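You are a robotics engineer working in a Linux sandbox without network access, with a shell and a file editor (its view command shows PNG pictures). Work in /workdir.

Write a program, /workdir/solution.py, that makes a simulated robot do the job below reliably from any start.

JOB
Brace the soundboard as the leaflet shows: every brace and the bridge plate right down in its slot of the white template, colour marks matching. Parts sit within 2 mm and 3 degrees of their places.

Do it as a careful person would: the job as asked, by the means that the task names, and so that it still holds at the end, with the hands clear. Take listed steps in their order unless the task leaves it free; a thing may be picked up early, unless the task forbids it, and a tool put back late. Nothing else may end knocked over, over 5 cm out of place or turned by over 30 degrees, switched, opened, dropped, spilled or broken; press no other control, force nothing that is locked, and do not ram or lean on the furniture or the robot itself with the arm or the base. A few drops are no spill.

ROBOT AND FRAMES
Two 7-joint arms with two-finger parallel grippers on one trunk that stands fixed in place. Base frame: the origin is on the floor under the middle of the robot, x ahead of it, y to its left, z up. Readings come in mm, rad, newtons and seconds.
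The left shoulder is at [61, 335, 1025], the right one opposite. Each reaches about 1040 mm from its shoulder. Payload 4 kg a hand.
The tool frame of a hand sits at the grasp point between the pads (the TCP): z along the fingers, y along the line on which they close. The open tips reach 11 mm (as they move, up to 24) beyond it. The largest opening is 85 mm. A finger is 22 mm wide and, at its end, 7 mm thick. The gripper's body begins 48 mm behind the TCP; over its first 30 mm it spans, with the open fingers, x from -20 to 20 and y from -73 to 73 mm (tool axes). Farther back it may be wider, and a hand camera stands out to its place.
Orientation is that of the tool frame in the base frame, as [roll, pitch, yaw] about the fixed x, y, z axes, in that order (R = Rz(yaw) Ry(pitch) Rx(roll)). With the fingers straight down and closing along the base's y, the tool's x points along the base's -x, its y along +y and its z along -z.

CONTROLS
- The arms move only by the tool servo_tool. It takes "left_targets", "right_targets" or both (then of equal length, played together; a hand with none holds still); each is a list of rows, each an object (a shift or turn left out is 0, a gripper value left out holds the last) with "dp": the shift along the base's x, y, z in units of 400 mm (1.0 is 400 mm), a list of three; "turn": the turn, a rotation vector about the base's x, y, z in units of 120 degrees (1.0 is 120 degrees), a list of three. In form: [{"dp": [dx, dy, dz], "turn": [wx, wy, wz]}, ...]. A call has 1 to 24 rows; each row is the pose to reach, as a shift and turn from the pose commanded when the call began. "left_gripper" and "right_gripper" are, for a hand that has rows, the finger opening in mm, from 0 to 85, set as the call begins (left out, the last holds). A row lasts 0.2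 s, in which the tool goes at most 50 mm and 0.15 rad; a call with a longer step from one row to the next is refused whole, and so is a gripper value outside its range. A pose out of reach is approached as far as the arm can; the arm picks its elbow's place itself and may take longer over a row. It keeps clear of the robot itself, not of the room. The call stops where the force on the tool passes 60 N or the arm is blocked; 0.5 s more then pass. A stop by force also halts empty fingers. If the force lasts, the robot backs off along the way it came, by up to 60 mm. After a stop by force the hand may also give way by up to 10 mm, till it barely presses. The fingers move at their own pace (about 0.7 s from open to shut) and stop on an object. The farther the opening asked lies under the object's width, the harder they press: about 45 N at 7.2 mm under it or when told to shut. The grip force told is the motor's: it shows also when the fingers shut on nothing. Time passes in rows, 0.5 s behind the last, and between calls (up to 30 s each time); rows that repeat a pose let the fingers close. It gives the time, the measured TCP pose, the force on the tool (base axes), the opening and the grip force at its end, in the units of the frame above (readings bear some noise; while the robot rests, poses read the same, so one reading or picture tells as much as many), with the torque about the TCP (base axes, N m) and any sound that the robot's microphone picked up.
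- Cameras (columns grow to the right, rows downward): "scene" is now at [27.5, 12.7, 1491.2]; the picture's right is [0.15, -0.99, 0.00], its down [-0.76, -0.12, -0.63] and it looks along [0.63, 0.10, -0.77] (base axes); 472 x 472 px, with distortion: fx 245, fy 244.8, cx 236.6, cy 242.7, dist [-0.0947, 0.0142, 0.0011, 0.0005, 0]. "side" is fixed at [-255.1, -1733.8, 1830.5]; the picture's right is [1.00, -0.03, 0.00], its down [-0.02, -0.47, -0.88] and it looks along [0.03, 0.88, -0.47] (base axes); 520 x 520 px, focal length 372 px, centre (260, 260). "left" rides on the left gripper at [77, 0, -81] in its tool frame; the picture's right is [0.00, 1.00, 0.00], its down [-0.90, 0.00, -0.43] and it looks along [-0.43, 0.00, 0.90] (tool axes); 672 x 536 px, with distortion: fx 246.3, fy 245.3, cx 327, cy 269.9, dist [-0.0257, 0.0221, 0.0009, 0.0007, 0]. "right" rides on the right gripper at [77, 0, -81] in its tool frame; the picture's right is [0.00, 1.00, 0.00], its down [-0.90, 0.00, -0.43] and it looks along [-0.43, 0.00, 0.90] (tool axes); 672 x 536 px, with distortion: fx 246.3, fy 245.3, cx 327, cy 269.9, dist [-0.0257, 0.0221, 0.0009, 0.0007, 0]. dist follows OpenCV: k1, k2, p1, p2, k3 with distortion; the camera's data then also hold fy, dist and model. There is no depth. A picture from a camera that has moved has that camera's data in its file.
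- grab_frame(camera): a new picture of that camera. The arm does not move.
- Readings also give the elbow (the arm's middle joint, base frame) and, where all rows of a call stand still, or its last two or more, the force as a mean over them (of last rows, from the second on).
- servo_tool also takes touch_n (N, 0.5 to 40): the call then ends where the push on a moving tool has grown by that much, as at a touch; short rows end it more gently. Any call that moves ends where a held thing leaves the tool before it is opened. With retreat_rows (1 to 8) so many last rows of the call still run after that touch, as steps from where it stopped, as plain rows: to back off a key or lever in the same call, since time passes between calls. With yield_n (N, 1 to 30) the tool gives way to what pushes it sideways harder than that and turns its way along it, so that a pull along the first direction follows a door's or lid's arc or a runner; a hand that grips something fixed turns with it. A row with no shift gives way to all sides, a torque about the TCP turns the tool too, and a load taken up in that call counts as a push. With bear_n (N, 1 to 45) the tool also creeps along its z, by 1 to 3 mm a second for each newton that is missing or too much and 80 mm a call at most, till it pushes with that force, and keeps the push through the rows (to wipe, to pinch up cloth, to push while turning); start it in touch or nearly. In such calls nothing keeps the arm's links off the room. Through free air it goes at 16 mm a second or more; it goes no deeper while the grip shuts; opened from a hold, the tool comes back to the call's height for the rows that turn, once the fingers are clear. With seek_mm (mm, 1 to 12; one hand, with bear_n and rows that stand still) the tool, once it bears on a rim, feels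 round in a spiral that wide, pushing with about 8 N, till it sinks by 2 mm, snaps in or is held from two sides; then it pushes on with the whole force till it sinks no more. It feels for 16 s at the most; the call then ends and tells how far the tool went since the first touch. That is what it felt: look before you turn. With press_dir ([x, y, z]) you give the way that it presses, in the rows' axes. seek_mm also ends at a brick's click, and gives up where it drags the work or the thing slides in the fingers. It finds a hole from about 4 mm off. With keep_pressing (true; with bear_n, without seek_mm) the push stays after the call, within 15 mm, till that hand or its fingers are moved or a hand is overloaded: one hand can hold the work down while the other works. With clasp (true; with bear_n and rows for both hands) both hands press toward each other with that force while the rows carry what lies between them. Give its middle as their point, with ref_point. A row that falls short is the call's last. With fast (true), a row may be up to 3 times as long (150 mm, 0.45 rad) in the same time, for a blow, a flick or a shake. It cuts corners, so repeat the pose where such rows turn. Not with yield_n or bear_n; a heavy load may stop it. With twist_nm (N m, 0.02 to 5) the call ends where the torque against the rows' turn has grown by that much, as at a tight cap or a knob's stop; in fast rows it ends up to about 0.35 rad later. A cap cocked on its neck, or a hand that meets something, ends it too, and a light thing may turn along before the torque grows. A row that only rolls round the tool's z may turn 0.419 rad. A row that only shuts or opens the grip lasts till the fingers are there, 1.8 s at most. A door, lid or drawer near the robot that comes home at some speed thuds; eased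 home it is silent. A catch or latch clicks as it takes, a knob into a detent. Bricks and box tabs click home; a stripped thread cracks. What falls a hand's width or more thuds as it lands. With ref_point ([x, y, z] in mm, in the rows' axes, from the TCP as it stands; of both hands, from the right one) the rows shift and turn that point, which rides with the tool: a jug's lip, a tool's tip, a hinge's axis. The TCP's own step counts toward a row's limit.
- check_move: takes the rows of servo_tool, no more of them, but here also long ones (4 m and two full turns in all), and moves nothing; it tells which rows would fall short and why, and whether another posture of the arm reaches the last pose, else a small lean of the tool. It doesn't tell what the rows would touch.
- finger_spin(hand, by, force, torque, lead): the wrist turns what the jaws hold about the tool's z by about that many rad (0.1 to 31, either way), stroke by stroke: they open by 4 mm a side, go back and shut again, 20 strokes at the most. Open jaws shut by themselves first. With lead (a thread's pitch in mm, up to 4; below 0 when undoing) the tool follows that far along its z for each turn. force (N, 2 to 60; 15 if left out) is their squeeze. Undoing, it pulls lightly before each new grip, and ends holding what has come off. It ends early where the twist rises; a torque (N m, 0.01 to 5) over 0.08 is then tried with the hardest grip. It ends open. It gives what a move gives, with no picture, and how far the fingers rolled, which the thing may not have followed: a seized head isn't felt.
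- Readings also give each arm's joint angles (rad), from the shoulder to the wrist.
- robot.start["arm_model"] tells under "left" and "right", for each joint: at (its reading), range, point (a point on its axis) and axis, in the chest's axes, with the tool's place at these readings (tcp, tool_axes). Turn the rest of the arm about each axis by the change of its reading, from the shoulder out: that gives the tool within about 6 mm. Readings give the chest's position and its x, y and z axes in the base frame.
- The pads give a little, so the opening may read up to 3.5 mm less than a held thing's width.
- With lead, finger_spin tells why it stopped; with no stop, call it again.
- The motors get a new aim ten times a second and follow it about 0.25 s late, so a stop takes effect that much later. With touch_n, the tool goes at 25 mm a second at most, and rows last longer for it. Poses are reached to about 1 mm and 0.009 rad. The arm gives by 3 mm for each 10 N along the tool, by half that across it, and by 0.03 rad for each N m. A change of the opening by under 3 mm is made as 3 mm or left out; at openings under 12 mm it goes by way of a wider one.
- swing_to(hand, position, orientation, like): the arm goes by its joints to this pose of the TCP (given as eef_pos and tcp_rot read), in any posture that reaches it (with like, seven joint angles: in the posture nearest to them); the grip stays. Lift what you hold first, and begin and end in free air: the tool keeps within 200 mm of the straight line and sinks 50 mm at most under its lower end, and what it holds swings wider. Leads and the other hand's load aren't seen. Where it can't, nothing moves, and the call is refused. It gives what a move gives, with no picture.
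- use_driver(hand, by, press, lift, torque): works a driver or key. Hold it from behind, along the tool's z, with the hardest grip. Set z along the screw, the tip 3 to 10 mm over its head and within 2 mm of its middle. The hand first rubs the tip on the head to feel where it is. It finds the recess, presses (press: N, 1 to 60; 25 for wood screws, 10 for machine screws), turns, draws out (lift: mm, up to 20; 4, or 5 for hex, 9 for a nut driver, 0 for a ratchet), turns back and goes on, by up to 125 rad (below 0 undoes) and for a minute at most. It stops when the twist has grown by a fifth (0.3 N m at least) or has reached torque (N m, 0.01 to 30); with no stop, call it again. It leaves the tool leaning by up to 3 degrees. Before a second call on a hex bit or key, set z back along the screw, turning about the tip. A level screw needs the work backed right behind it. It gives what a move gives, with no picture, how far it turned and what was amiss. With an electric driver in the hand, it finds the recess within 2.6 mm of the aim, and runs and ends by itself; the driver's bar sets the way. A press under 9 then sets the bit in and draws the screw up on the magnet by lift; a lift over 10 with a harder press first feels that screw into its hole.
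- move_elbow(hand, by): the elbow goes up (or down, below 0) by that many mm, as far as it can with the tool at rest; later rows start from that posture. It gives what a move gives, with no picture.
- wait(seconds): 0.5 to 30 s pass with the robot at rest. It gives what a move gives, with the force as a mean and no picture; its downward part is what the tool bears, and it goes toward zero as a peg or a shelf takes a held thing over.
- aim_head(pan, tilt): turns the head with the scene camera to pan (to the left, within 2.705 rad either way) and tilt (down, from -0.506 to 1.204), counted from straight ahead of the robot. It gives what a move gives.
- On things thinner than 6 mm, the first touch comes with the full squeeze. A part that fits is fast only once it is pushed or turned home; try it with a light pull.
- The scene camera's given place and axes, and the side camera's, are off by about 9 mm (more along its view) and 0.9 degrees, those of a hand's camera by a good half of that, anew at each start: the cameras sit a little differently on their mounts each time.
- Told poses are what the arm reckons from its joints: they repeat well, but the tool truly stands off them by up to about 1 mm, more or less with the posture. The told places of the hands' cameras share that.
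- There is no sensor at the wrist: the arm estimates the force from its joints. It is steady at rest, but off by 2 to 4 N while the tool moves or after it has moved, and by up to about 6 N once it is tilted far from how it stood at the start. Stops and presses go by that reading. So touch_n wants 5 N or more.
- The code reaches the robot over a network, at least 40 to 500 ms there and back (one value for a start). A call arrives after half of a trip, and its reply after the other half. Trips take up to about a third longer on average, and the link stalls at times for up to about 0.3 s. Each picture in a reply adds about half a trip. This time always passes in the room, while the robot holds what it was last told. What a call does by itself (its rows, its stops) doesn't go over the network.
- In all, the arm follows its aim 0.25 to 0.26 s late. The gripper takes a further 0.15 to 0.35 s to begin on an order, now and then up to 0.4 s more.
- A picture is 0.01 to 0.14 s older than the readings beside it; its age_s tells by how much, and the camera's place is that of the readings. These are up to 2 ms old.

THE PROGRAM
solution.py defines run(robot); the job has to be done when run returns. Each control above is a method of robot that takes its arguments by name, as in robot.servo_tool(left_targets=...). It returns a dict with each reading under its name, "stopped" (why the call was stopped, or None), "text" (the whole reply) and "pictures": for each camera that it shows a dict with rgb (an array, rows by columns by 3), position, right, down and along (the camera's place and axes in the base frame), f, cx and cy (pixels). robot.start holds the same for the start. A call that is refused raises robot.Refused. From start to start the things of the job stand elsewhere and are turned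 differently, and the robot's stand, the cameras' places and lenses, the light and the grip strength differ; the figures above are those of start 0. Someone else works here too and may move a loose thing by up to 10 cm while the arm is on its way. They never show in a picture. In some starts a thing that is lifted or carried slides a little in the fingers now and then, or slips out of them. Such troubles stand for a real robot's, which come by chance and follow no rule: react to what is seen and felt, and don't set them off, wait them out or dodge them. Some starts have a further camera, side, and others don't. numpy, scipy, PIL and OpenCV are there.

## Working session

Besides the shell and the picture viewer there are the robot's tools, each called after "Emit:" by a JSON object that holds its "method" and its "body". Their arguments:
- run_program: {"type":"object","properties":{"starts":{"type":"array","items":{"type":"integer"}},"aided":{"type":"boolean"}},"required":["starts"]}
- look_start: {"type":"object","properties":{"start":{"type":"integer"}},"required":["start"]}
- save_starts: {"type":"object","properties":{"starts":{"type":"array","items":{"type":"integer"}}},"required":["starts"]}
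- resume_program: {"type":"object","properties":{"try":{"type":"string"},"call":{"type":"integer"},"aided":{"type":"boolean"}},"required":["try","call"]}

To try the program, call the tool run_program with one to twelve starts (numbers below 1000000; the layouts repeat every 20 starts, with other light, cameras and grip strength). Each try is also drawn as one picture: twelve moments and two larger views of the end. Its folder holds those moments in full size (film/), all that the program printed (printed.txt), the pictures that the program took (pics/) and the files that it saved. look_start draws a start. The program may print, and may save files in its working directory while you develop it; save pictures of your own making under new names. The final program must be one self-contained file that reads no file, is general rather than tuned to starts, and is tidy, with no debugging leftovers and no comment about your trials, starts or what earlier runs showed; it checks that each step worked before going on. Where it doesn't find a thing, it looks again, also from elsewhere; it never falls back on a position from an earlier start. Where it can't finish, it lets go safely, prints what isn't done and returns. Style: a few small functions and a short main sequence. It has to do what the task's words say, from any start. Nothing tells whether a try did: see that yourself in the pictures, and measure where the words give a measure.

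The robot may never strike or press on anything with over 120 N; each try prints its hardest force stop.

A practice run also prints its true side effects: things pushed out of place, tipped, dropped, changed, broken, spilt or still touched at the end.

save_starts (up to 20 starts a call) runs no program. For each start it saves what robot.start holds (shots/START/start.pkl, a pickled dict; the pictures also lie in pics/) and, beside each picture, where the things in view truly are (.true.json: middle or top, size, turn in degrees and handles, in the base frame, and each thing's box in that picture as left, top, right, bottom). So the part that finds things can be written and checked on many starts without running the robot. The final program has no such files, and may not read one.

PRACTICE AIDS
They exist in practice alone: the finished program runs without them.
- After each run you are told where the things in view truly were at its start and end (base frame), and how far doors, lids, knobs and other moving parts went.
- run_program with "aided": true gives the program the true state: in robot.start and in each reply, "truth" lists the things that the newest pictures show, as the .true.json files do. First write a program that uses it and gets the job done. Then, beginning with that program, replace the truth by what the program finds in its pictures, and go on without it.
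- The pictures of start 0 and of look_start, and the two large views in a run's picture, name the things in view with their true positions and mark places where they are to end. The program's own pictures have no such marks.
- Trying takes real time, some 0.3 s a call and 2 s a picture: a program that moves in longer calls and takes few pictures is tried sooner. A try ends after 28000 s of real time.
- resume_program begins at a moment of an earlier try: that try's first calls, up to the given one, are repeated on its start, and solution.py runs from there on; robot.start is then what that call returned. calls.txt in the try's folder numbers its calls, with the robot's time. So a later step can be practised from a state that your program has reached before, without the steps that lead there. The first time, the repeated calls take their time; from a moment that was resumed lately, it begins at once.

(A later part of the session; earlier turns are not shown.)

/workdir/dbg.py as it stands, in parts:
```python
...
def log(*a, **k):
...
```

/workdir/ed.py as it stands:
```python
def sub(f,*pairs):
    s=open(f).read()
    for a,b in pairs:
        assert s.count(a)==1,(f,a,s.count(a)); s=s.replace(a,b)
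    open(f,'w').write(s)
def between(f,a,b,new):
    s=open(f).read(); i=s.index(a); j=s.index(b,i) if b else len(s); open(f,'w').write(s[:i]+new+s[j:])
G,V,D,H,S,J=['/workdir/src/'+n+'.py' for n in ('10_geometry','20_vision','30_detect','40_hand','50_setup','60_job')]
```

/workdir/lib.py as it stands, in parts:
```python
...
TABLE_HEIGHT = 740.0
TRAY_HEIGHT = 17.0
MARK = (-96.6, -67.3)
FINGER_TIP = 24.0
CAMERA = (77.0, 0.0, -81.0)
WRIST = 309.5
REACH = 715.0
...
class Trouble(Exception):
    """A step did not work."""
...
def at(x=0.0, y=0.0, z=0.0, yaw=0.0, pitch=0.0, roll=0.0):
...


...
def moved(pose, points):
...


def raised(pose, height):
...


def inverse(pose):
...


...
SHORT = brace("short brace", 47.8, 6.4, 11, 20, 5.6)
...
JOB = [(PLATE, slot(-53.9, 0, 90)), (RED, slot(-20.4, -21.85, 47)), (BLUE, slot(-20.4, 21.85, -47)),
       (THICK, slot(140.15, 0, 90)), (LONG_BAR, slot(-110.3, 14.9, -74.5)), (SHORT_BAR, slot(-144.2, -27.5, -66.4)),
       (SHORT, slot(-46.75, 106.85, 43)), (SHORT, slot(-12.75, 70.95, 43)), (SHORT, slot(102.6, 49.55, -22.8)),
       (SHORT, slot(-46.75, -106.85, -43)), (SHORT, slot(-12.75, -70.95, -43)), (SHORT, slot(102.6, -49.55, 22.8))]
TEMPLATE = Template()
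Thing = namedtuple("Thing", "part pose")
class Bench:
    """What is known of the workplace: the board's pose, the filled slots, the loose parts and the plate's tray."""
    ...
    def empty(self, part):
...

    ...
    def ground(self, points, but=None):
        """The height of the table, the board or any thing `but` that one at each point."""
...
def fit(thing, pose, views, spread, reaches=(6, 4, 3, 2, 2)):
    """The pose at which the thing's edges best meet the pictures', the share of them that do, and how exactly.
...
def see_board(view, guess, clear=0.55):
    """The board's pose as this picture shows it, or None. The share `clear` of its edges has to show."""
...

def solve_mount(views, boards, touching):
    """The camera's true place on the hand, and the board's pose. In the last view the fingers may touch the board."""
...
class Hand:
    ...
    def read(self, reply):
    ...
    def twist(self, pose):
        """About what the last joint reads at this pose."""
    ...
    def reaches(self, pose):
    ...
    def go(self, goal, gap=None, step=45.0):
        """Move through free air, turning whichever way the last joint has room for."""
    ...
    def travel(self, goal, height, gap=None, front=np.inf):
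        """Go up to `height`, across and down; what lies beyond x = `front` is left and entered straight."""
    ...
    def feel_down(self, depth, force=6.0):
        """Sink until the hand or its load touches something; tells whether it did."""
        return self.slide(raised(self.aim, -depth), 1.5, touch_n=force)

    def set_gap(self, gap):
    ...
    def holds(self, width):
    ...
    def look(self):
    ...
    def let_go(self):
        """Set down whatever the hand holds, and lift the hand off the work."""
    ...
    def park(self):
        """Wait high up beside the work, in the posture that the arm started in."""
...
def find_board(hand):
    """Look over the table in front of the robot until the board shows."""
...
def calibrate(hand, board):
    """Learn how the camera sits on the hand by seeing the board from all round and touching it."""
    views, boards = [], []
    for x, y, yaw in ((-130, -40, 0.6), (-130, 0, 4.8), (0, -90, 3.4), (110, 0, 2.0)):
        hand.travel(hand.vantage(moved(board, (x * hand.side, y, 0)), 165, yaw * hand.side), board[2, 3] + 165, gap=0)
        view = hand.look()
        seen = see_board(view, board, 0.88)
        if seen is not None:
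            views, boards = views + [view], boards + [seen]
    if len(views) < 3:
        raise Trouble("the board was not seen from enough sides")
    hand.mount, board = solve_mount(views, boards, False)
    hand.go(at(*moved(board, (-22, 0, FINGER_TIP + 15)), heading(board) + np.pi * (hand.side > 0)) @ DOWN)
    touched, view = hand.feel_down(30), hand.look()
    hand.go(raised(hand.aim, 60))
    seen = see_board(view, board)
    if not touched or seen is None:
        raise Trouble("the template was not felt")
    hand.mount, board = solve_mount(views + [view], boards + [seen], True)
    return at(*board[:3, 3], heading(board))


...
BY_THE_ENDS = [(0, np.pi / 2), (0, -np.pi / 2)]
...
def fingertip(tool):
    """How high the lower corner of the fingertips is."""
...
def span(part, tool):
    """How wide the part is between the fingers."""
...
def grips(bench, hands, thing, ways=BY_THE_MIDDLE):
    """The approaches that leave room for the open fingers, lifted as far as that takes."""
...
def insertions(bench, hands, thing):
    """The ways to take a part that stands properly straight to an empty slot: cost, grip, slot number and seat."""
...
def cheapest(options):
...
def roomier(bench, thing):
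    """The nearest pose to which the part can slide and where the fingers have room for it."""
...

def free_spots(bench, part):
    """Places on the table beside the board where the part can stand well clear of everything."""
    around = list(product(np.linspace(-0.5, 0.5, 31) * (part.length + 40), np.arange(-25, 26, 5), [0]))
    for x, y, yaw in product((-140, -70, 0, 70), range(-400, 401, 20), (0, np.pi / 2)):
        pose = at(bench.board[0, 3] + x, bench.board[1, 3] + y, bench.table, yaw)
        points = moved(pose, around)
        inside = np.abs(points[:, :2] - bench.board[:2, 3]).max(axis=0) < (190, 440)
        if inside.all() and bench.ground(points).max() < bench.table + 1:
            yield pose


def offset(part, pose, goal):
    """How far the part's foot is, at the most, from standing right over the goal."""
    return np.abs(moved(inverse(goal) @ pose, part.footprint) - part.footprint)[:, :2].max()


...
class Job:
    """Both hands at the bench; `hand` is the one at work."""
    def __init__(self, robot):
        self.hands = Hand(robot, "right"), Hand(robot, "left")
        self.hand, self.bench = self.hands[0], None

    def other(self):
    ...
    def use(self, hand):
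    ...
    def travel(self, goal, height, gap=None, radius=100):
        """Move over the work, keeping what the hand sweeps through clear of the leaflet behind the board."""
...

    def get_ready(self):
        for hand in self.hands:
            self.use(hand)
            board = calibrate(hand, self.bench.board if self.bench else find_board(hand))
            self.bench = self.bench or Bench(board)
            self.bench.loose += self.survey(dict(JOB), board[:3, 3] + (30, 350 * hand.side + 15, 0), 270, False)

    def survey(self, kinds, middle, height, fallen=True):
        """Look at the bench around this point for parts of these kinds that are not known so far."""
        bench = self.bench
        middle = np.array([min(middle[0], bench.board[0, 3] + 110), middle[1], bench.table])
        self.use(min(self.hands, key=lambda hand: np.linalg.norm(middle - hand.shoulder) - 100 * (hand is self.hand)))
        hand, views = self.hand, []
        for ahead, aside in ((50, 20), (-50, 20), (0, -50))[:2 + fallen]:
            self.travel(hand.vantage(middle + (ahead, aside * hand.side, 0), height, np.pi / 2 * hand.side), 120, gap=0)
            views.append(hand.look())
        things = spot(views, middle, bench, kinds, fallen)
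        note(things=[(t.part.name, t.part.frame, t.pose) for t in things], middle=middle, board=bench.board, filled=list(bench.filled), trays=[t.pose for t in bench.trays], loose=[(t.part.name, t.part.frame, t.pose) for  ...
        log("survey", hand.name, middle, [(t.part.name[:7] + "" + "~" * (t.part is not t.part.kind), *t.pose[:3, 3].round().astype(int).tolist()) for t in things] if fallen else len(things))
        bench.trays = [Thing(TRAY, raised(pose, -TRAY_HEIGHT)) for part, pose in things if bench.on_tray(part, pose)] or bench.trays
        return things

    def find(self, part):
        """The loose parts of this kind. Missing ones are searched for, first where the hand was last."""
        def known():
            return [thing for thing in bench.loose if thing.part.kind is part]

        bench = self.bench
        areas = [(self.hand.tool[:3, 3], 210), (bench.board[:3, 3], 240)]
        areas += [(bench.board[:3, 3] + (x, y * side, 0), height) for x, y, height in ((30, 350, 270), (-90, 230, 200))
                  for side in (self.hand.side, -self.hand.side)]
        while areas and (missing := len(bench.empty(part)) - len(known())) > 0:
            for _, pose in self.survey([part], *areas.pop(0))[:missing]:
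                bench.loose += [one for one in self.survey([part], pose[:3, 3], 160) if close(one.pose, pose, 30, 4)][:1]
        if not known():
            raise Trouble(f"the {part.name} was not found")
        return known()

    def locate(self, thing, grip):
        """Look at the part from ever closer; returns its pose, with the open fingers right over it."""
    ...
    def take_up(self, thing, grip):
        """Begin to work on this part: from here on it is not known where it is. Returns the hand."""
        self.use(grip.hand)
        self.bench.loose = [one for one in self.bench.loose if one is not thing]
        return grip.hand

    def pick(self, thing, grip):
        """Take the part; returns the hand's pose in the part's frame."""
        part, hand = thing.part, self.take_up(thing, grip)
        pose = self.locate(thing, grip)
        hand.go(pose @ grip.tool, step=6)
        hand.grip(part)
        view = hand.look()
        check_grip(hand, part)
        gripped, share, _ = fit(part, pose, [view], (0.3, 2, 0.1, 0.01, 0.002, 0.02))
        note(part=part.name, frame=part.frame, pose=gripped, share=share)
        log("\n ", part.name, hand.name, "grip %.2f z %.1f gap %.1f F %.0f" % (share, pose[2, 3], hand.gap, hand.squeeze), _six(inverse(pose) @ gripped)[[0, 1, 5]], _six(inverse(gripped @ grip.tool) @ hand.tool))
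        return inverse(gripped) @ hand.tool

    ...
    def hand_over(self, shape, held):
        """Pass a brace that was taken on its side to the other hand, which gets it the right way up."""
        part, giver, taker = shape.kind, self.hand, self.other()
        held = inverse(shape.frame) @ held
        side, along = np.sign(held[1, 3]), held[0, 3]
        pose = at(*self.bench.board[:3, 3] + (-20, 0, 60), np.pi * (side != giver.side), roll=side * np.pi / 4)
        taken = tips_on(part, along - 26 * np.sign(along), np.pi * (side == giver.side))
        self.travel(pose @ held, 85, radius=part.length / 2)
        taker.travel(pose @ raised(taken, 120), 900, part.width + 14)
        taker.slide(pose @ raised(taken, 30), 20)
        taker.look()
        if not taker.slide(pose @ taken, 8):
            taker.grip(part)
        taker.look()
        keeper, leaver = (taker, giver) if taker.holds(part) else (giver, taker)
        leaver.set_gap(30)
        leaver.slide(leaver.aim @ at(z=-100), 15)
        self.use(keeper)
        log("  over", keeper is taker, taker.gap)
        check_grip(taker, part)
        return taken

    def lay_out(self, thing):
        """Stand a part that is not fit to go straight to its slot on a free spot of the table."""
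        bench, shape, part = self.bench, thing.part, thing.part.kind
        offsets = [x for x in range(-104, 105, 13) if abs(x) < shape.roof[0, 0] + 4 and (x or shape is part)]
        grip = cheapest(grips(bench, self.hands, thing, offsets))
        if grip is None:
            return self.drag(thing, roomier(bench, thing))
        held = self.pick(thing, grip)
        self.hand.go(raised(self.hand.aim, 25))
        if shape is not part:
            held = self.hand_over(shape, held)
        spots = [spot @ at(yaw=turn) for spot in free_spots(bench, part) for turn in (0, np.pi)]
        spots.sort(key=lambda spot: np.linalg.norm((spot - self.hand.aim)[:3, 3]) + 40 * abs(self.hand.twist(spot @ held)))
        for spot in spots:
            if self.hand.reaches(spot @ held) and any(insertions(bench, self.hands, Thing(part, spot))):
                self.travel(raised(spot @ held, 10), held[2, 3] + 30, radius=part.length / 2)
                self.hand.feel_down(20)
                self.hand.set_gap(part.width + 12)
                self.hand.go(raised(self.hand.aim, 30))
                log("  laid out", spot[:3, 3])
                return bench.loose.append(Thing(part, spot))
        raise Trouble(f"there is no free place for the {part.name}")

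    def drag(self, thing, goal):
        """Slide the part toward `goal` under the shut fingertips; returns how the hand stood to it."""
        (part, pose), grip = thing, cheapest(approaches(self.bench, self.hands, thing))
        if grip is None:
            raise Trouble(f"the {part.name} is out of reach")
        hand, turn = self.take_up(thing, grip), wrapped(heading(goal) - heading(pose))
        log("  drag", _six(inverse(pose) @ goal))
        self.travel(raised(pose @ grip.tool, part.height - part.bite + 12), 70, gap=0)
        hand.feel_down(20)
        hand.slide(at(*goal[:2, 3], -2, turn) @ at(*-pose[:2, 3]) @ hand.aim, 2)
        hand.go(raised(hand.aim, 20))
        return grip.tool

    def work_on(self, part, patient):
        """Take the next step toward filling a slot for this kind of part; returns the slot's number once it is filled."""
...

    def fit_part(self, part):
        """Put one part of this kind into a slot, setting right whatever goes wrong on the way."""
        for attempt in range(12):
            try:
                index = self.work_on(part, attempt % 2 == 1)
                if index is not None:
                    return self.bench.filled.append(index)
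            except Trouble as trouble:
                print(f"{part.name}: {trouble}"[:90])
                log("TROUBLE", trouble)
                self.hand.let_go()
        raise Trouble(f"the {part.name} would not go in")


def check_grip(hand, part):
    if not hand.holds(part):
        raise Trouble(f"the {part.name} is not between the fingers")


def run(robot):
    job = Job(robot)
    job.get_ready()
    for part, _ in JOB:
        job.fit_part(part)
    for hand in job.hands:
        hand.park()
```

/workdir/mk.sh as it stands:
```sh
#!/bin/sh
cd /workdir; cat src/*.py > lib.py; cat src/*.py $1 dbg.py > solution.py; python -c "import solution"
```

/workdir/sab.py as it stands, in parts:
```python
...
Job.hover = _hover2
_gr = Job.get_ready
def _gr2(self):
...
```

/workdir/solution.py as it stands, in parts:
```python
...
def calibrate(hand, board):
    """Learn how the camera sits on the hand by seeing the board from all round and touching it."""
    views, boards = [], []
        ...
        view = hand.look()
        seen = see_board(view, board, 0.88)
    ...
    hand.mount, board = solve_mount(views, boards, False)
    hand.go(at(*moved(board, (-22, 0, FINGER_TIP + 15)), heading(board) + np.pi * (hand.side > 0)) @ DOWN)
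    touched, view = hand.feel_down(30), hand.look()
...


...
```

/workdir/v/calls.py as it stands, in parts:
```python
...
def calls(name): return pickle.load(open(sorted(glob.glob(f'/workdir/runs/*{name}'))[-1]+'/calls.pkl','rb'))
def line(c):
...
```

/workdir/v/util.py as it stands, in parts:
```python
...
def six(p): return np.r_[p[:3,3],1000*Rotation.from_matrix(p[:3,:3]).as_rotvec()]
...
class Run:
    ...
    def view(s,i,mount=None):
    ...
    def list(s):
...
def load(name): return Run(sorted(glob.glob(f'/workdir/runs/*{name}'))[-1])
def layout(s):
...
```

Emit:
{"method": "run_program", "body": {"starts": [41,46,55,42]}}

```text
start 41: the program ran to its end; ended at 165 s after 82 calls; force stops 0; side effects: none; picture: runs/023_start41/film.png
truly, at the start (base frame, mm): red-marked cross brace middle [488.0, 330.0, 747.0], turned 4.0 degrees; blue-marked cross brace middle [444.0, -172.0, 747.0], turned -7.0 degrees; thick upper brace middle [397.0, -218.0, 748.0], turned 1.0 degrees; long tone bar middle [406.0, 384.0, 747.0], turned 10.0 degrees; short tone bar middle [357.0, 471.0, 747.0], turned -34.0 degrees; short brace middle [588.0, 389.0, 745.0], turned -128.0 degrees; short brace middle [541.0, 439.0, 745.0], turned 20.0 degrees; short brace middle [475.0, 445.0, 745.0], turned 48.0 degrees; short brace middle [389.0, -252.0, 745.0], turned -18.0 degrees; short brace middle [378.0, -324.0, 745.0], turned -20.0 degrees; short brace middle [505.0, -303.0, 745.0], turned 21.0 degrees; rosewood bridge plate middle [626.0, -268.0, 759.0], turned -2.0 degrees; spruce soundboard middle [452.0, 91.0, 754.0], turned -90.0 degrees; wing nut middle [457.0, 722.0, 759.0], turned -48.0 degrees; wing nut middle [502.0, 722.0, 759.0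], turned -48.0 degrees; brass locating pin middle [550.0, 752.0, 766.0], turned -90.0 degrees
truly, at the end (base frame, mm): red-marked cross brace middle [488.0, 330.0, 747.0], turned 4.0 degrees; blue-marked cross brace middle [444.0, -172.0, 747.0], turned -7.0 degrees; thick upper brace middle [397.0, -218.0, 748.0], turned 1.0 degrees; long tone bar middle [406.0, 384.0, 747.0], turned 10.0 degrees; short tone bar middle [357.0, 471.0, 747.0], turned -34.0 degrees; short brace middle [588.0, 389.0, 745.0], turned -128.0 degrees; short brace middle [541.0, 439.0, 745.0], turned 20.0 degrees; short brace middle [475.0, 445.0, 745.0], turned 48.0 degrees; short brace middle [389.0, -252.0, 745.0], turned -18.0 degrees; short brace middle [378.0, -324.0, 745.0], turned -20.0 degrees; short brace middle [505.0, -303.0, 745.0], turned 21.0 degrees; rosewood bridge plate middle [626.0, -268.0, 759.0], turned -2.0 degrees; spruce soundboard middle [452.0, 91.0, 754.0], turned -90.0 degrees; blue fret eraser middle [547.0, -630.0, 752.0], turned -97.0 degrees; brass slide middle [567.0, -715.0, 769.0], turned -90.0 degrees; red pick tin middle [647.0, -645.0, 751.0], turned -82.0 degrees
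Traceback (most recent call last):
  File "solution.py", line 1161, in run
    try: _run(_Proxy(robot))
         ~~~~^^^^^^^^^^^^^^^
  File "solution.py", line 1086, in run
    job.fit_part(part)
    ~~~~~~~~~~~~^^^^^^
  File "solution.py", line 1067, in fit_part
    index = self.work_on(part, attempt % 2 == 1)
  File "solution.py", line 1055, in work_on
    plan = cheapest(insertions(bench, self.hands, thing))
  File "solution.py", line 767, in cheapest
    return min(options, key=lambda option: option[0], default=None)
  File "solution.py", line 759, in insertions
    for grip, (index, seat) in product(grips(bench, hands, thing), bench.seats(part)):
                               ~~~~~~~^^^^^^^^^^^^^^^^^^^^^^^^^^^^^^^^^^^^^^^^^^^^^^^
  File "solution.py", line 752, in grips
    yield Grip(cost, hand, raised(tool, lift - TIP_RETREAT * by_the_ends), width + slack)
                                               ^^^^^^^^^^^
NameError: name 'TIP_RETREAT' is not defined

start 46: the program ran to its end; ended at 140 s after 82 calls; force stops 0; side effects: none; picture: runs/023_start46/film.png
truly, at the start (base frame, mm): red-marked cross brace middle [583.0, 300.0, 747.0], turned 6.0 degrees; blue-marked cross brace middle [592.0, -198.0, 747.0], turned 4.0 degrees; thick upper brace middle [536.0, -282.0, 748.0], turned 2.0 degrees; long tone bar middle [527.0, 402.0, 747.0], turned -177.0 degrees; short tone bar middle [591.0, 491.0, 747.0], turned -123.0 degrees; short brace middle [671.0, 348.0, 745.0], turned -1.0 degrees; short brace middle [820.0, 377.0, 745.0], turned 41.0 degrees; short brace middle [731.0, 429.0, 745.0], turned -138.0 degrees; short brace middle [511.0, -349.0, 745.0], turned -37.0 degrees; short brace middle [470.0, -391.0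, 745.0], turned -10.0 degrees; short brace middle [606.0, -366.0, 745.0], turned 19.0 degrees; rosewood bridge plate middle [714.0, -308.0, 759.0], turned 30.0 degrees; spruce soundboard middle [602.0, 41.0, 754.0], turned -90.0 degrees; wing nut middle [607.0, 672.0, 759.0], turned -48.0 degrees; wing nut middle [652.0, 672.0, 759.0], turned -48.0 degrees
truly, at the end (base frame, mm): red-marked cross brace middle [583.0, 300.0, 747.0], turned 6.0 degrees; blue-marked cross brace middle [592.0, -198.0, 747.0], turned 4.0 degrees; thick upper brace middle [536.0, -282.0, 748.0], turned 2.0 degrees; long tone bar middle [527.0, 402.0, 747.0], turned -177.0 degrees; short tone bar middle [591.0, 491.0, 747.0], turned -123.0 degrees; short brace middle [671.0, 348.0, 745.0], turned -1.0 degrees; short brace middle [820.0, 377.0, 745.0], turned 41.0 degrees; short brace middle [731.0, 429.0, 745.0], turned -138.0 degrees; short brace middle [511.0, -349.0, 745.0], turned -37.0 degrees; short brace middle [470.0, -391.0, 745.0], turned -10.0 degrees; short brace middle [606.0, -366.0, 745.0], turned 19.0 degrees; rosewood bridge plate middle [714.0, -308.0, 759.0], turned 30.0 degrees; spruce soundboard middle [602.0, 41.0, 754.0], turned -90.0 degrees; bridge plate rest middle [714.0, -308.0, 748.0], turned -60.0 degrees; blue fret eraser middle [697.0, -680.0, 752.0], turned -97.0 degrees; brass slide middle [717.0, -765.0, 769.0], turned -90.0 degrees
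Traceback (most recent call last):
  File "solution.py", line 1161, in run
    try: _run(_Proxy(robot))
         ~~~~^^^^^^^^^^^^^^^
  File "solution.py", line 1086, in run
    job.fit_part(part)
    ~~~~~~~~~~~~^^^^^^
  File "solution.py", line 1067, in fit_part
    index = self.work_on(part, attempt % 2 == 1)
  File "solution.py", line 1055, in work_on
    plan = cheapest(insertions(bench, self.hands, thing))
  File "solution.py", line 767, in cheapest
    return min(options, key=lambda option: option[0], default=None)
  File "solution.py", line 759, in insertions
    for grip, (index, seat) in product(grips(bench, hands, thing), bench.seats(part)):
                               ~~~~~~~^^^^^^^^^^^^^^^^^^^^^^^^^^^^^^^^^^^^^^^^^^^^^^^
  File "solution.py", line 752, in grips
    yield Grip(cost, hand, raised(tool, lift - TIP_RETREAT * by_the_ends), width + slack)
                                               ^^^^^^^^^^^
NameError: name 'TIP_RETREAT' is not defined

start 55: the program ran to its end; ended at 45 s after 25 calls; force stops 0; side effects: none; picture: runs/023_start55/film.png
truly, at the start (base frame, mm): red-marked cross brace middle [560.0, 246.0, 747.0], turned 9.0 degrees; blue-marked cross brace middle [510.0, -276.0, 747.0], turned 1.0 degrees; thick upper brace middle [467.0, -329.0, 748.0], turned 0.0 degrees; long tone bar middle [325.0, 317.0, 747.0], turned -88.0 degrees; short tone bar middle [452.0, 383.0, 747.0], turned -69.0 degrees; short brace middle [529.0, 309.0, 745.0], turned -20.0 degrees; short brace middle [603.0, 364.0, 745.0], turned -6.0 degrees; short brace middle [596.0, 452.0, 745.0], turned 31.0 degrees; short brace middle [381.0, -363.0, 745.0], turned -14.0 degrees; short brace middle [358.0, -432.0, 745.0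], turned -2.0 degrees; short brace middle [479.0, -394.0, 745.0], turned 12.0 degrees; rosewood bridge plate middle [614.0, -365.0, 759.0], turned -9.0 degrees; spruce soundboard middle [502.0, -9.0, 754.0], turned -90.0 degrees; wing nut middle [507.0, 622.0, 759.0], turned -48.0 degrees; leaflet middle [827.0, -99.0, 873.0], turned -98.0 degrees; wing nut middle [552.0, 622.0, 759.0], turned -48.0 degrees
truly, at the end (base frame, mm): red-marked cross brace middle [560.0, 246.0, 747.0], turned 9.0 degrees; blue-marked cross brace middle [510.0, -276.0, 747.0], turned 1.0 degrees; thick upper brace middle [467.0, -329.0, 748.0], turned 0.0 degrees; long tone bar middle [325.0, 317.0, 747.0], turned -88.0 degrees; short tone bar middle [452.0, 383.0, 747.0], turned -69.0 degrees; short brace middle [529.0, 309.0, 745.0], turned -20.0 degrees; short brace middle [603.0, 364.0, 745.0], turned -6.0 degrees; short brace middle [596.0, 452.0, 745.0], turned 31.0 degrees; short brace middle [381.0, -363.0, 745.0], turned -14.0 degrees; short brace middle [358.0, -432.0, 745.0], turned -2.0 degrees; short brace middle [479.0, -394.0, 745.0], turned 12.0 degrees; rosewood bridge plate middle [614.0, -365.0, 759.0], turned -9.0 degrees; spruce soundboard middle [502.0, -9.0, 754.0], turned -90.0 degrees; wing nut middle [507.0, 622.0, 759.0], turned -48.0 degrees; wing nut middle [507.0, 680.0, 759.0], turned -70.0 degrees; wing nut middle [552.0, 622.0, 759.0], turned -48.0 degrees
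Traceback (most recent call last):
  File "solution.py", line 1161, in run
    try: _run(_Proxy(robot))
         ~~~~^^^^^^^^^^^^^^^
  File "solution.py", line 1084, in run
    job.get_ready()
    ~~~~~~~~~~~~~^^
  File "solution.py", line 1115, in _gr2
    _gr(self)
    ~~~^^^^^^
  File "solution.py", line 822, in get_ready
    board = calibrate(hand, self.bench.board if self.bench else find_board(hand))
  File "solution.py", line 696, in calibrate
    raise Trouble("the template was not felt")
<run_path>.Trouble: the template was not felt

start 42: the program ran to its end; ended at 132 s after 81 calls; force stops 0; side effects: none; picture: runs/023_start42/film.png
truly, at the start (base frame, mm): red-marked cross brace middle [513.0, 217.0, 747.0], turned -1.0 degrees; blue-marked cross brace middle [561.0, -313.0, 747.0], turned -8.0 degrees; thick upper brace middle [437.0, -371.0, 748.0], turned -9.0 degrees; long tone bar middle [526.0, 176.0, 747.0], turned 4.0 degrees; short tone bar middle [500.0, 253.0, 747.0], turned -4.0 degrees; short brace middle [521.0, 291.0, 745.0], turned 18.0 degrees; short brace middle [698.0, 243.0, 745.0], turned -19.0 degrees; short brace middle [579.0, 347.0, 745.0], turned 17.0 degrees; short brace middle [508.0, -474.0, 745.0], turned -17.0 degrees; short brace middle [333.0, -431.0, 745.0], turned -9.0 degrees; short brace middle [524.0, -416.0, 745.0], turned -15.0 degrees; rosewood bridge plate middle [636.0, -429.0, 759.0], turned 17.0 degrees; spruce soundboard middle [502.0, -59.0, 754.0], turned -90.0 degrees
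truly, at the end (base frame, mm): red-marked cross brace middle [513.0, 217.0, 747.0], turned -1.0 degrees; blue-marked cross brace middle [561.0, -313.0, 747.0], turned -8.0 degrees; thick upper brace middle [437.0, -371.0, 748.0], turned -9.0 degrees; long tone bar middle [526.0, 176.0, 747.0], turned 4.0 degrees; short tone bar middle [500.0, 253.0, 747.0], turned -4.0 degrees; short brace middle [521.0, 291.0, 745.0], turned 18.0 degrees; short brace middle [698.0, 243.0, 745.0], turned -19.0 degrees; short brace middle [579.0, 347.0, 745.0], turned 17.0 degrees; short brace middle [508.0, -474.0, 745.0], turned -17.0 degrees; short brace middle [333.0, -431.0, 745.0], turned -9.0 degrees; short brace middle [524.0, -416.0, 745.0], turned -15.0 degrees; rosewood bridge plate middle [636.0, -429.0, 759.0], turned 17.0 degrees; spruce soundboard middle [502.0, -59.0, 754.0], turned -90.0 degrees; bridge plate rest middle [636.0, -429.0, 748.0], turned -73.0 degrees; blue fret eraser middle [597.0, -780.0, 752.0], turned -97.0 degrees; brass slide middle [617.0, -865.0, 769.0], turned -90.0 degrees
Traceback (most recent call last):
  File "solution.py", line 1161, in run
    try: _run(_Proxy(robot))
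         ~~~~^^^^^^^^^^^^^^^
  File "solution.py", line 1086, in run
    job.fit_part(part)
    ~~~~~~~~~~~~^^^^^^
  File "solution.py", line 1067, in fit_part
    index = self.work_on(part, attempt % 2 == 1)
  File "solution.py", line 1055, in work_on
    plan = cheapest(insertions(bench, self.hands, thing))
  File "solution.py", line 767, in cheapest
    return min(options, key=lambda option: option[0], default=None)
  File "solution.py", line 759, in insertions
    for grip, (index, seat) in product(grips(bench, hands, thing), bench.seats(part)):
                               ~~~~~~~^^^^^^^^^^^^^^^^^^^^^^^^^^^^^^^^^^^^^^^^^^^^^^^
  File "solution.py", line 752, in grips
    yield Grip(cost, hand, raised(tool, lift - TIP_RETREAT * by_the_ends), width + slack)
                                               ^^^^^^^^^^^
NameError: name 'TIP_RETREAT' is not defined
```

```bash
cd /workdir && grep -h tip runs/023_*/log.txt | tr '\n' ' '; cd v; python - <<'E'
from calls import *
C=calls('023_start55')
for c in C[-8:]: print(line(c)[:230], c['reply'].get('right_contact_force'))
r=load('023_start55'); v=r.view(-1)
T=layout(55); B=[t for t in T if t['name'].startswith('spruce')][0]
b=at(B['centre'][0],B['centre'][1]-8.5,767.2,-np.pi/2)
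p,s,e=fit(TEMPLATE,b,[v],(8,8,8,.02,.02,.04),(8,5,3,2,2)); print(s,e,six(inverse(b)@p),six(v.told@inverse(v.camera)))
for i in range(len(r.log)-1):
    p,s,e=fit(TEMPLATE,b,[r.view(i)],(8,8,8,.02,.02,.04),(8,5,3,2,2)); print(i,'%.2f'%s,six(inverse(b)@p))
E
```

```text
tip 0 23.76087620346277 tip 20 24.360876203462794 tip 28 23.460876203462817 tip 48 21.460876203462817 tip 60 19.06087620346284 tip 0 24.819872111704285 tip 20 24.819872111704285 tip 28 24.419872111704308 tip 48 22.419872111704308 tip 60 19.819872111704285 tip 0 23.25759014858727 tip 20 23.557590148587337 tip 28 23.057590148587337 tip 48 20.75759014858727 tip 60 18.15759014858736 18 wait r 0 get_ready/run/run/<module> t=34.7 [482.1, 45.4, 932.5] gap 0.0 F 16.7 q [0.686, 0.695, -0.075, 1.223, 0.052, 1.222, 0.382] None [-0.1, 0.7, -0.3]
19 grab_ r 0 get_ready/run/run/<module> t=None None gap None F None q None None None
20 servo r 4 play/go/calibrate/get_ready t=36.7 [500.8, 4.2, 816.2] gap 0.0 F 17.0 q [0.546, 0.819, -0.18, 1.408, 0.159, 0.932, 0.81] None [-1.4, 0.1, 1.5]
21 servo r 20 play/slide/feel_down/calibrate t=41.5 [501.3, 4.0, 790.9] gap 0.0 F 11.1 q [0.55, 0.857, -0.171, 1.424, 0.168, 0.876, 0.801] None [-0.6, 0.2, 5.3]
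22 servo r 1 play/slide/feel_down/calibrate t=42.4 [501.3, 4.0, 790.9] gap 0.0 F 11.0 q [0.55, 0.857, -0.171, 1.424, 0.168, 0.876, 0.801] None [-1.6, -0.6, 8.8]
23 wait r 0 get_ready/run/run/<module> t=43.7 [501.3, 4.0, 790.9] gap 0.0 F 10.5 q [0.55, 0.857, -0.171, 1.424, 0.168, 0.876, 0.801] None [-1.6, -0.7, 8.8]
24 grab_ r 0 get_ready/run/run/<module> t=None None gap None F None q None None None
25 servo r 2 play/go/calibrate/get_ready t=45.2 [501.0, 3.6, 846.9] gap 0.0 F 17.0 q [0.539, 0.773, -0.19, 1.388, 0.157, 0.993, 0.81] None [0.5, -0.1, -0.1]
0.21983914209115282 0.16216812134465922 [-0.97 -0.77 -2.42  1.16  0.04  0.86] [ 2.57 -1.21 -4.83  0.92 -4.18  0.47]
0 1.00 [1.15 0.69 7.12 0.45 5.37 2.05]
1 1.00 [1.51 0.47 6.92 2.13 4.44 0.76]
2 1.00 [-0.96 -0.2   6.49 -4.01 -0.09  1.39]
3 1.00 [ 0.12 -2.26  6.73 -0.8  -2.57  1.85]
4 1.00 [ 2.04 -1.2   7.14  4.53  1.1   1.24]
```

```bash
cd /workdir && python - <<'E'
from ed import *
sub(G,('FINGER_TIP = 24.0\n','FINGER_TIP = 24.0\nTIP_RETREAT = 2.5\n'))
between(J,'def free_spots(','def offset(','''def free_spot(bench, hands, hand, shape, held):
    """The nearest place on the table where the hand can set down what it holds, and from where that can go in."""
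    middle = bench.board[:2, 3]
    spots = [at(*middle + (x, y), bench.table, yaw)
             for x, y, yaw in product((-172, -140, -70, 0, 70), range(-400, 401, 20), np.arange(4) * np.pi / 2)]
    spots.sort(key=lambda spot: np.linalg.norm((spot - hand.aim)[:3, 3]) + 40 * abs(hand.twist(spot @ held)))
    for margin, spot in product((25, 11), spots):
        steps = np.linspace(-1, 1, 41) * (shape.length / 2 + margin), np.linspace(-margin, margin, 11), [0]
        around = moved(spot, list(product(*steps)))
        if (np.abs(around[:, :2] - middle) < TABLE_ROOM).all() and bench.ground(around).max() < bench.table + 1:
            if hand.reaches(spot @ held) and any(insertions(bench, hands, Thing(shape.kind, spot))):
                return spot
    raise Trouble(f"there is no free place for the {shape.name}")


''')
sub(G,('TRAY_HEIGHT = 17.0\n','TABLE_ROOM = (190.0, 440.0)\nTRAY_HEIGHT = 17.0\n'))
between(J,'    def get_ready(','    def survey(','''    def persist(self, step, tries):
        """Repeat `step(attempt)` until it returns something; after each trouble the hand lets go."""
        for attempt in range(tries):
            try:
                result = step(attempt)
                if result is not None:
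                    return result
            except Trouble as trouble:
                print(str(trouble)[:80])
                log("TROUBLE", trouble)
                self.hand.let_go()
        raise Trouble("no try was left")

    def get_ready(self):
        for hand in self.hands:
            self.use(hand)
            board = self.persist(lambda again: calibrate(hand, find_board(hand) if again or not self.bench else self.bench.board), 4)
            self.bench = self.bench or Bench(board)
            self.take_stock(hand.side, 270)

    def take_stock(self, side, height):
        """Note the parts that stand on this side of the board."""
        kinds = [part for part in dict(JOB) if self.bench.empty(part)]
        self.bench.loose += self.survey(kinds, self.bench.board[:3, 3] + (30, 350 * side + 15, 0), height, False)

''')
sub(J,
('''        self.hand, self.bench = self.hands[0], None
''','''        self.hand, self.bench, self.chance = self.hands[0], None, np.random.default_rng()
'''),
('''            for _, pose in self.survey([part], *areas.pop(0))[:missing]:
''','''            middle, height = areas.pop(0)
            for _, pose in self.survey([part], middle + self.chance.uniform(-25, 25, 3), height)[:missing]:
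'''),
('''        if not known():
            raise''','''        if not known():
            bench.loose = []
            for side in (self.hand.side, -self.hand.side):
                self.take_stock(side, self.chance.uniform(210, 290))
            raise'''),
('''        self.use(grip.hand)
        self.bench.loose = [one for one in self.bench.loose if one is not thing]
        return grip.hand
''','''        self.bench.loose = [one for one in self.bench.loose if one is not thing]
        if grip is None:
            raise Trouble(f"the {thing.part.name} is out of reach")
        self.use(grip.hand)
        return grip.hand
'''),
('''        if grip is None:
            raise Trouble(f"the {part.name} is out of reach")
        hand, turn''','''        hand, turn'''),
('''        hand.grip(part)
        view = hand.look()
        check_grip(hand, part)
''','''        hand.grip(span(part, grip.tool))
        view = hand.look()
        check_grip(hand, part, grip.tool)
'''),
('''        check_grip(hand, part)
        expected''','''        check_grip(hand, part, held)
        expected'''),
('taker.grip(part)','taker.grip(part.width)'),
('taker.holds(part)','taker.holds(part.width)'),
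('check_grip(taker, part)','check_grip(taker, part, taken)'),
('''def check_grip(hand, part):
    if not hand.holds(part):''','''def check_grip(hand, part, held):
    if not hand.holds(span(part, held)):'''))
between(J,'    def lay_out(','    def drag(','''    def lay_out(self, thing):
        """Move a part that is not fit to go straight to its slot to a free spot, standing it up if the grip allows."""
        bench, shape = self.bench, thing.part
        ways = [(x, turn) for x in np.arange(-7.5, 8) * 13 for turn in (0, np.pi) if abs(x) < shape.roof[0, 0] + 4]
        grip = cheapest(grips(bench, self.hands, thing, ways + BY_THE_ENDS * (shape.kind is SHORT)))
        if grip is None:
            self.drag(thing, roomier(bench, thing))
            return
        held = self.pick(thing, grip)
        self.hand.go(raised(self.hand.aim, 25))
        if shape is not shape.kind and abs(held[1, 1]) > 0.5 and fingertip(held) < 3.5:
            shape, held = shape.kind, self.hand_over(shape, held)
        spot = free_spot(bench, self.hands, self.hand, shape, held)
        self.travel(raised(spot @ held, 10), held[2, 3] + 30, radius=shape.length / 2)
        self.hand.feel_down(20)
        self.hand.set_gap(span(shape, held) + 12)
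        self.hand.go(raised(self.hand.aim, 30))
        log("  laid out", spot[:3, 3], span(shape, held))
        bench.loose.append(Thing(shape, spot))

''')
between(J,'    def fit_part(','def check_grip','''    def fit_part(self, part):
        """Put one part of this kind into a slot, setting right whatever goes wrong on the way."""
        self.bench.filled.append(self.persist(lambda attempt: self.work_on(part, attempt % 2 == 1), 14))


''')
between(J,'def run(robot)',None,'''def run(robot):
    job = Job(robot)
    try:
        job.get_ready()
        for part, _ in JOB:
            job.fit_part(part)
    except Trouble as trouble:
        left = [part.name for index, (part, _) in enumerate(JOB) if not job.bench or index not in job.bench.filled]
        print(f"Stopped, as {trouble}. Not in place: {', '.join(left)}.")
    for hand in (job.hand, job.other()):
        with suppress(Trouble):
            hand.park()
''')
sub(H,('''raised(self.aim, -depth), 1.5, touch_n=force)''','''raised(self.aim, -depth), max(depth / 19, 1.5), touch_n=force)'''))
sub(S,('hand.feel_down(30), hand.look()','hand.feel_down(38), hand.look()'))
s=open('sab.py').read(); open('sab.py','w').write(s[:s.index('_gr = Job')])
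E
./mk.sh sab.py; python -m pyflakes lib.py 2>/dev/null | grep -v "'note'\|'log'\|_six"; cd v; python - <<'E'
from util import *
r=load('023_start55'); T=layout(55); B=[t for t in T if t['name'].startswith('spruce')][0]
b=at(B['centre'][0],B['centre'][1]-8.5,767.2,-np.pi/2)
views=[r.view(i) for i in range(1,5)]; boards=[see_board(v,b,.88) for v in views]
m,board=solve_mount(views,boards,False); print(six(m),six(inverse(b)@board))
v=r.view(5); print(fit(TEMPLATE,board,[v],(8,8,8,.02,.02,.04),(8,5,3,2,2))[1:]); seen=see_board(v,board)
m,board=solve_mount(views+[v],boards+[seen],True); print(six(m),six(inverse(b)@board))
E
```

```text
[ 1.12 -0.46 -3.18 -0.92 -3.97 -1.38] [ 0.62 -0.6   9.53  0.83  2.31  0.86]
(np.float64(0.9848024316109423), np.float64(0.8465282995250247))
[ 1.06 -5.07  5.8  -1.79 -3.85 -0.5 ] [ 0.71 -0.54 -0.57  0.71  2.06  0.09]
```

```bash
cd /workdir && python - <<'E'
from ed import *
sub(S,('FINGER_TIP + 15','FINGER_TIP + 20'),('feel_down(38)','feel_down(42)'))
E
./mk.sh sab.py; grep -c free_spot solution.py
```

```text
2
```

Emit:
{"method": "run_program", "body": {"starts": [41,46,55,42]}}

```text
start 41: the program ran to its end; ended at 2368 s after 1316 calls; force stops 0; side effects: none; picture: runs/024_start41/film.png
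truly, at the start (base frame, mm): red-marked cross brace middle [488.0, 330.0, 747.0], turned 4.0 degrees; blue-marked cross brace middle [444.0, -172.0, 747.0], turned -7.0 degrees; thick upper brace middle [397.0, -218.0, 748.0], turned 1.0 degrees; long tone bar middle [406.0, 384.0, 747.0], turned 10.0 degrees; short tone bar middle [357.0, 471.0, 747.0], turned -34.0 degrees; short brace middle [588.0, 389.0, 745.0], turned -128.0 degrees; short brace middle [541.0, 439.0, 745.0], turned 20.0 degrees; short brace middle [475.0, 445.0, 745.0], turned 48.0 degrees; short brace middle [389.0, -252.0, 745.0], turned -18.0 degrees; short brace middle [378.0, -324.0, 745.0], turned -20.0 degrees; short brace middle [505.0, -303.0, 745.0], turned 21.0 degrees; rosewood bridge plate middle [626.0, -268.0, 759.0], turned -2.0 degrees; spruce soundboard middle [452.0, 91.0, 754.0], turned -90.0 degrees; wing nut middle [457.0, 722.0, 759.0], turned -48.0 degrees; wing nut middle [502.0, 722.0, 759.0], turned -48.0 degrees; brass locating pin middle [550.0, 752.0, 766.0], turned -90.0 degrees
truly, at the end (base frame, mm): red-marked cross brace middle [430.0, 103.0, 770.0], turned -43.0 degrees; blue-marked cross brace middle [490.0, 76.0, 784.0], turned -130.0 degrees; thick upper brace middle [397.0, -218.0, 748.0], turned 1.0 degrees; long tone bar middle [406.0, 384.0, 747.0], turned 10.0 degrees; short tone bar middle [357.0, 471.0, 747.0], turned -34.0 degrees; short brace middle [588.0, 389.0, 745.0], turned -128.0 degrees; short brace middle [541.0, 439.0, 745.0], turned 20.0 degrees; short brace middle [475.0, 445.0, 745.0], turned 48.0 degrees; short brace middle [389.0, -252.0, 745.0], turned -18.0 degrees; short brace middle [378.0, -324.0, 745.0], turned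 -20.0 degrees; short brace middle [505.0, -303.0, 745.0], turned 21.0 degrees; rosewood bridge plate middle [451.0, 137.0, 764.0], turned -90.0 degrees; blue fret eraser middle [547.0, -630.0, 752.0], turned -97.0 degrees; wing nut middle [457.0, 722.0, 759.0], turned -48.0 degrees; wing nut middle [502.0, 722.0, 759.0], turned -48.0 degrees; brass slide middle [567.0, -715.0, 769.0], turned -90.0 degrees
SABOTAGE
the blue cross brace was not found
the blue cross brace was not found
the blue cross brace was not found
the blue cross brace was not found
the blue cross brace was not found
the blue cross brace was not found
the blue cross brace was not found
the blue cross brace was not found
the blue cross brace was not found
the blue cross brace was not found
the blue cross brace was not found
the blue cross brace was not found
the blue cross brace was not found
Stopped, as no try was left. Not in place: blue cross brace, thick upper brace, long tone bar, short tone bar, short brace, short brace, short brace, short brace, short brace, short brace.

start 46: the program ran to its end; ended at 2004 s after 1332 calls; force stops 0; side effects: none; picture: runs/024_start46/film.png
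truly, at the start (base frame, mm): red-marked cross brace middle [583.0, 300.0, 747.0], turned 6.0 degrees; blue-marked cross brace middle [592.0, -198.0, 747.0], turned 4.0 degrees; thick upper brace middle [536.0, -282.0, 748.0], turned 2.0 degrees; long tone bar middle [527.0, 402.0, 747.0], turned -177.0 degrees; short tone bar middle [591.0, 491.0, 747.0], turned -123.0 degrees; short brace middle [671.0, 348.0, 745.0], turned -1.0 degrees; short brace middle [820.0, 377.0, 745.0], turned 41.0 degrees; short brace middle [731.0, 429.0, 745.0], turned -138.0 degrees; short brace middle [511.0, -349.0, 745.0], turned -37.0 degrees; short brace middle [470.0, -391.0, 745.0], turned -10.0 degrees; short brace middle [606.0, -366.0, 745.0], turned 19.0 degrees; rosewood bridge plate middle [714.0, -308.0, 759.0], turned 30.0 degrees; spruce soundboard middle [602.0, 41.0, 754.0], turned -90.0 degrees; wing nut middle [607.0, 672.0, 759.0], turned -48.0 degrees; wing nut middle [652.0, 672.0, 759.0], turned -48.0 degrees
truly, at the end (base frame, mm): red-marked cross brace middle [580.0, 53.0, 770.0], turned -43.0 degrees; blue-marked cross brace middle [646.0, -29.0, 781.0], turned -93.0 degrees; thick upper brace middle [536.0, -282.0, 748.0], turned 2.0 degrees; long tone bar middle [527.0, 402.0, 747.0], turned -177.0 degrees; short tone bar middle [591.0, 491.0, 747.0], turned -123.0 degrees; short brace middle [671.0, 348.0, 745.0], turned -1.0 degrees; short brace middle [820.0, 377.0, 745.0], turned 41.0 degrees; short brace middle [731.0, 429.0, 745.0], turned -138.0 degrees; short brace middle [511.0, -349.0, 745.0], turned -37.0 degrees; short brace middle [470.0, -391.0, 745.0], turned -10.0 degrees; short brace middle [606.0, -366.0, 745.0], turned 19.0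 degrees; rosewood bridge plate middle [603.0, 86.0, 764.0], turned -90.0 degrees; wing nut middle [607.0, 672.0, 759.0], turned -48.0 degrees; wing nut middle [607.0, 730.0, 759.0], turned -70.0 degrees; wing nut middle [652.0, 672.0, 759.0], turned -48.0 degrees; wing nut middle [652.0, 730.0, 759.0], turned -70.0 degrees
SABOTAGE
SABOTAGE
the blue cross brace was not found
the blue cross brace was not found
the blue cross brace was not found
the blue cross brace was not found
the blue cross brace was not found
the blue cross brace was not found
the blue cross brace was not found
the blue cross brace was not found
the blue cross brace was not found
the blue cross brace was not found
the blue cross brace was not found
the blue cross brace was not found
the blue cross brace was not found
Stopped, as no try was left. Not in place: blue cross brace, thick upper brace, long tone bar, short tone bar, short brace, short brace, short brace, short brace, short brace, short brace.

start 55: the program ran to its end; ended at 1875 s after 1275 calls; force stops 0; side effects: none; picture: runs/024_start55/film.png
truly, at the start (base frame, mm): red-marked cross brace middle [560.0, 246.0, 747.0], turned 9.0 degrees; blue-marked cross brace middle [510.0, -276.0, 747.0], turned 1.0 degrees; thick upper brace middle [467.0, -329.0, 748.0], turned 0.0 degrees; long tone bar middle [325.0, 317.0, 747.0], turned -88.0 degrees; short tone bar middle [452.0, 383.0, 747.0], turned -69.0 degrees; short brace middle [529.0, 309.0, 745.0], turned -20.0 degrees; short brace middle [603.0, 364.0, 745.0], turned -6.0 degrees; short brace middle [596.0, 452.0, 745.0], turned 31.0 degrees; short brace middle [381.0, -363.0, 745.0], turned -14.0 degrees; short brace middle [358.0,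 -432.0, 745.0], turned -2.0 degrees; short brace middle [479.0, -394.0, 745.0], turned 12.0 degrees; rosewood bridge plate middle [614.0, -365.0, 759.0], turned -9.0 degrees; spruce soundboard middle [502.0, -9.0, 754.0], turned -90.0 degrees; wing nut middle [507.0, 622.0, 759.0], turned -48.0 degrees; leaflet middle [827.0, -99.0, 873.0], turned -98.0 degrees; wing nut middle [552.0, 622.0, 759.0], turned -48.0 degrees
truly, at the end (base frame, mm): red-marked cross brace middle [560.0, 246.0, 747.0], turned 9.0 degrees; blue-marked cross brace middle [510.0, -276.0, 747.0], turned 1.0 degrees; thick upper brace middle [467.0, -329.0, 748.0], turned 0.0 degrees; long tone bar middle [325.0, 317.0, 747.0], turned -88.0 degrees; short tone bar middle [452.0, 383.0, 747.0], turned -69.0 degrees; short brace middle [529.0, 309.0, 745.0], turned -20.0 degrees; short brace middle [603.0, 364.0, 745.0], turned -6.0 degrees; short brace middle [596.0, 452.0, 745.0], turned 31.0 degrees; short brace middle [381.0, -363.0, 745.0], turned -14.0 degrees; short brace middle [358.0, -432.0, 745.0], turned -2.0 degrees; short brace middle [479.0, -394.0, 745.0], turned 12.0 degrees; rosewood bridge plate middle [565.0, -195.0, 769.0], turned -43.0 degrees; wing nut middle [507.0, 622.0, 759.0], turned -48.0 degrees; wing nut middle [507.0, 680.0, 759.0], turned -70.0 degrees; wing nut middle [552.0, 622.0, 759.0], turned -48.0 degrees; wing nut middle [552.0, 680.0, 759.0], turned -70.0 degrees
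SABOTAGE
the bridge plate was not found
the bridge plate was not found
the bridge plate was not found
the bridge plate was not found
the bridge plate was not found
the bridge plate was not found
the bridge plate was not found
the bridge plate was not found
the bridge plate was not found
the bridge plate was not found
the bridge plate was not found
the bridge plate was not found
the bridge plate was not found
Stopped, as no try was left. Not in place: bridge plate, red cross brace, blue cross brace, thick upper brace, long tone bar, short tone bar, short brace, short brace, short brace, short brace, short brace, short brace.

start 42: the program ran to its end; ended at 907 s after 681 calls; force stops 0; side effects: none; picture: runs/024_start42/film.png
truly, at the start (base frame, mm): red-marked cross brace middle [513.0, 217.0, 747.0], turned -1.0 degrees; blue-marked cross brace middle [561.0, -313.0, 747.0], turned -8.0 degrees; thick upper brace middle [437.0, -371.0, 748.0], turned -9.0 degrees; long tone bar middle [526.0, 176.0, 747.0], turned 4.0 degrees; short tone bar middle [500.0, 253.0, 747.0], turned -4.0 degrees; short brace middle [521.0, 291.0, 745.0], turned 18.0 degrees; short brace middle [698.0, 243.0, 745.0], turned -19.0 degrees; short brace middle [579.0, 347.0, 745.0], turned 17.0 degrees; short brace middle [508.0, -474.0, 745.0], turned -17.0 degrees; short brace middle [333.0, -431.0, 745.0], turned -9.0 degrees; short brace middle [524.0, -416.0, 745.0], turned -15.0 degrees; rosewood bridge plate middle [636.0, -429.0, 759.0], turned 17.0 degrees; spruce soundboard middle [502.0, -59.0, 754.0], turned -90.0 degrees
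truly, at the end (base frame, mm): red-marked cross brace middle [480.0, -48.0, 770.0], turned -43.0 degrees; blue-marked cross brace middle [524.0, -48.0, 770.0], turned -137.0 degrees; thick upper brace middle [502.0, -208.0, 771.0], turned -180.0 degrees; long tone bar middle [516.0, 43.0, 769.0], turned -164.0 degrees; short tone bar middle [474.0, 76.0, 769.0], turned -156.0 degrees; short brace middle [609.0, -21.0, 768.0], turned -47.0 degrees; short brace middle [395.0, -21.0, 768.0], turned -132.0 degrees; short brace middle [431.0, -55.0, 768.0], turned -133.0 degrees; short brace middle [552.0, -170.0, 768.0], turned -112.0 degrees; short brace middle [573.0, -55.0, 768.0], turned 134.0 degrees; short brace middle [453.0, -171.0, 768.0], turned 113.0 degrees; rosewood bridge plate middle [503.0, -14.0, 764.0], turned -90.0 degrees; wing nut middle [507.0, 572.0, 759.0], turned -48.0 degrees; wing nut middle [507.0, 630.0, 759.0], turned -70.0 degrees; wing nut middle [552.0, 572.0, 759.0], turned -48.0 degrees; wing nut middle [507.0, 688.0, 759.0], turned -55.0 degrees
SABOTAGE
the right arm stopped: stopped in row 7 (right hand): the held thing left the to
SABOTAGE
SABOTAGE
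```

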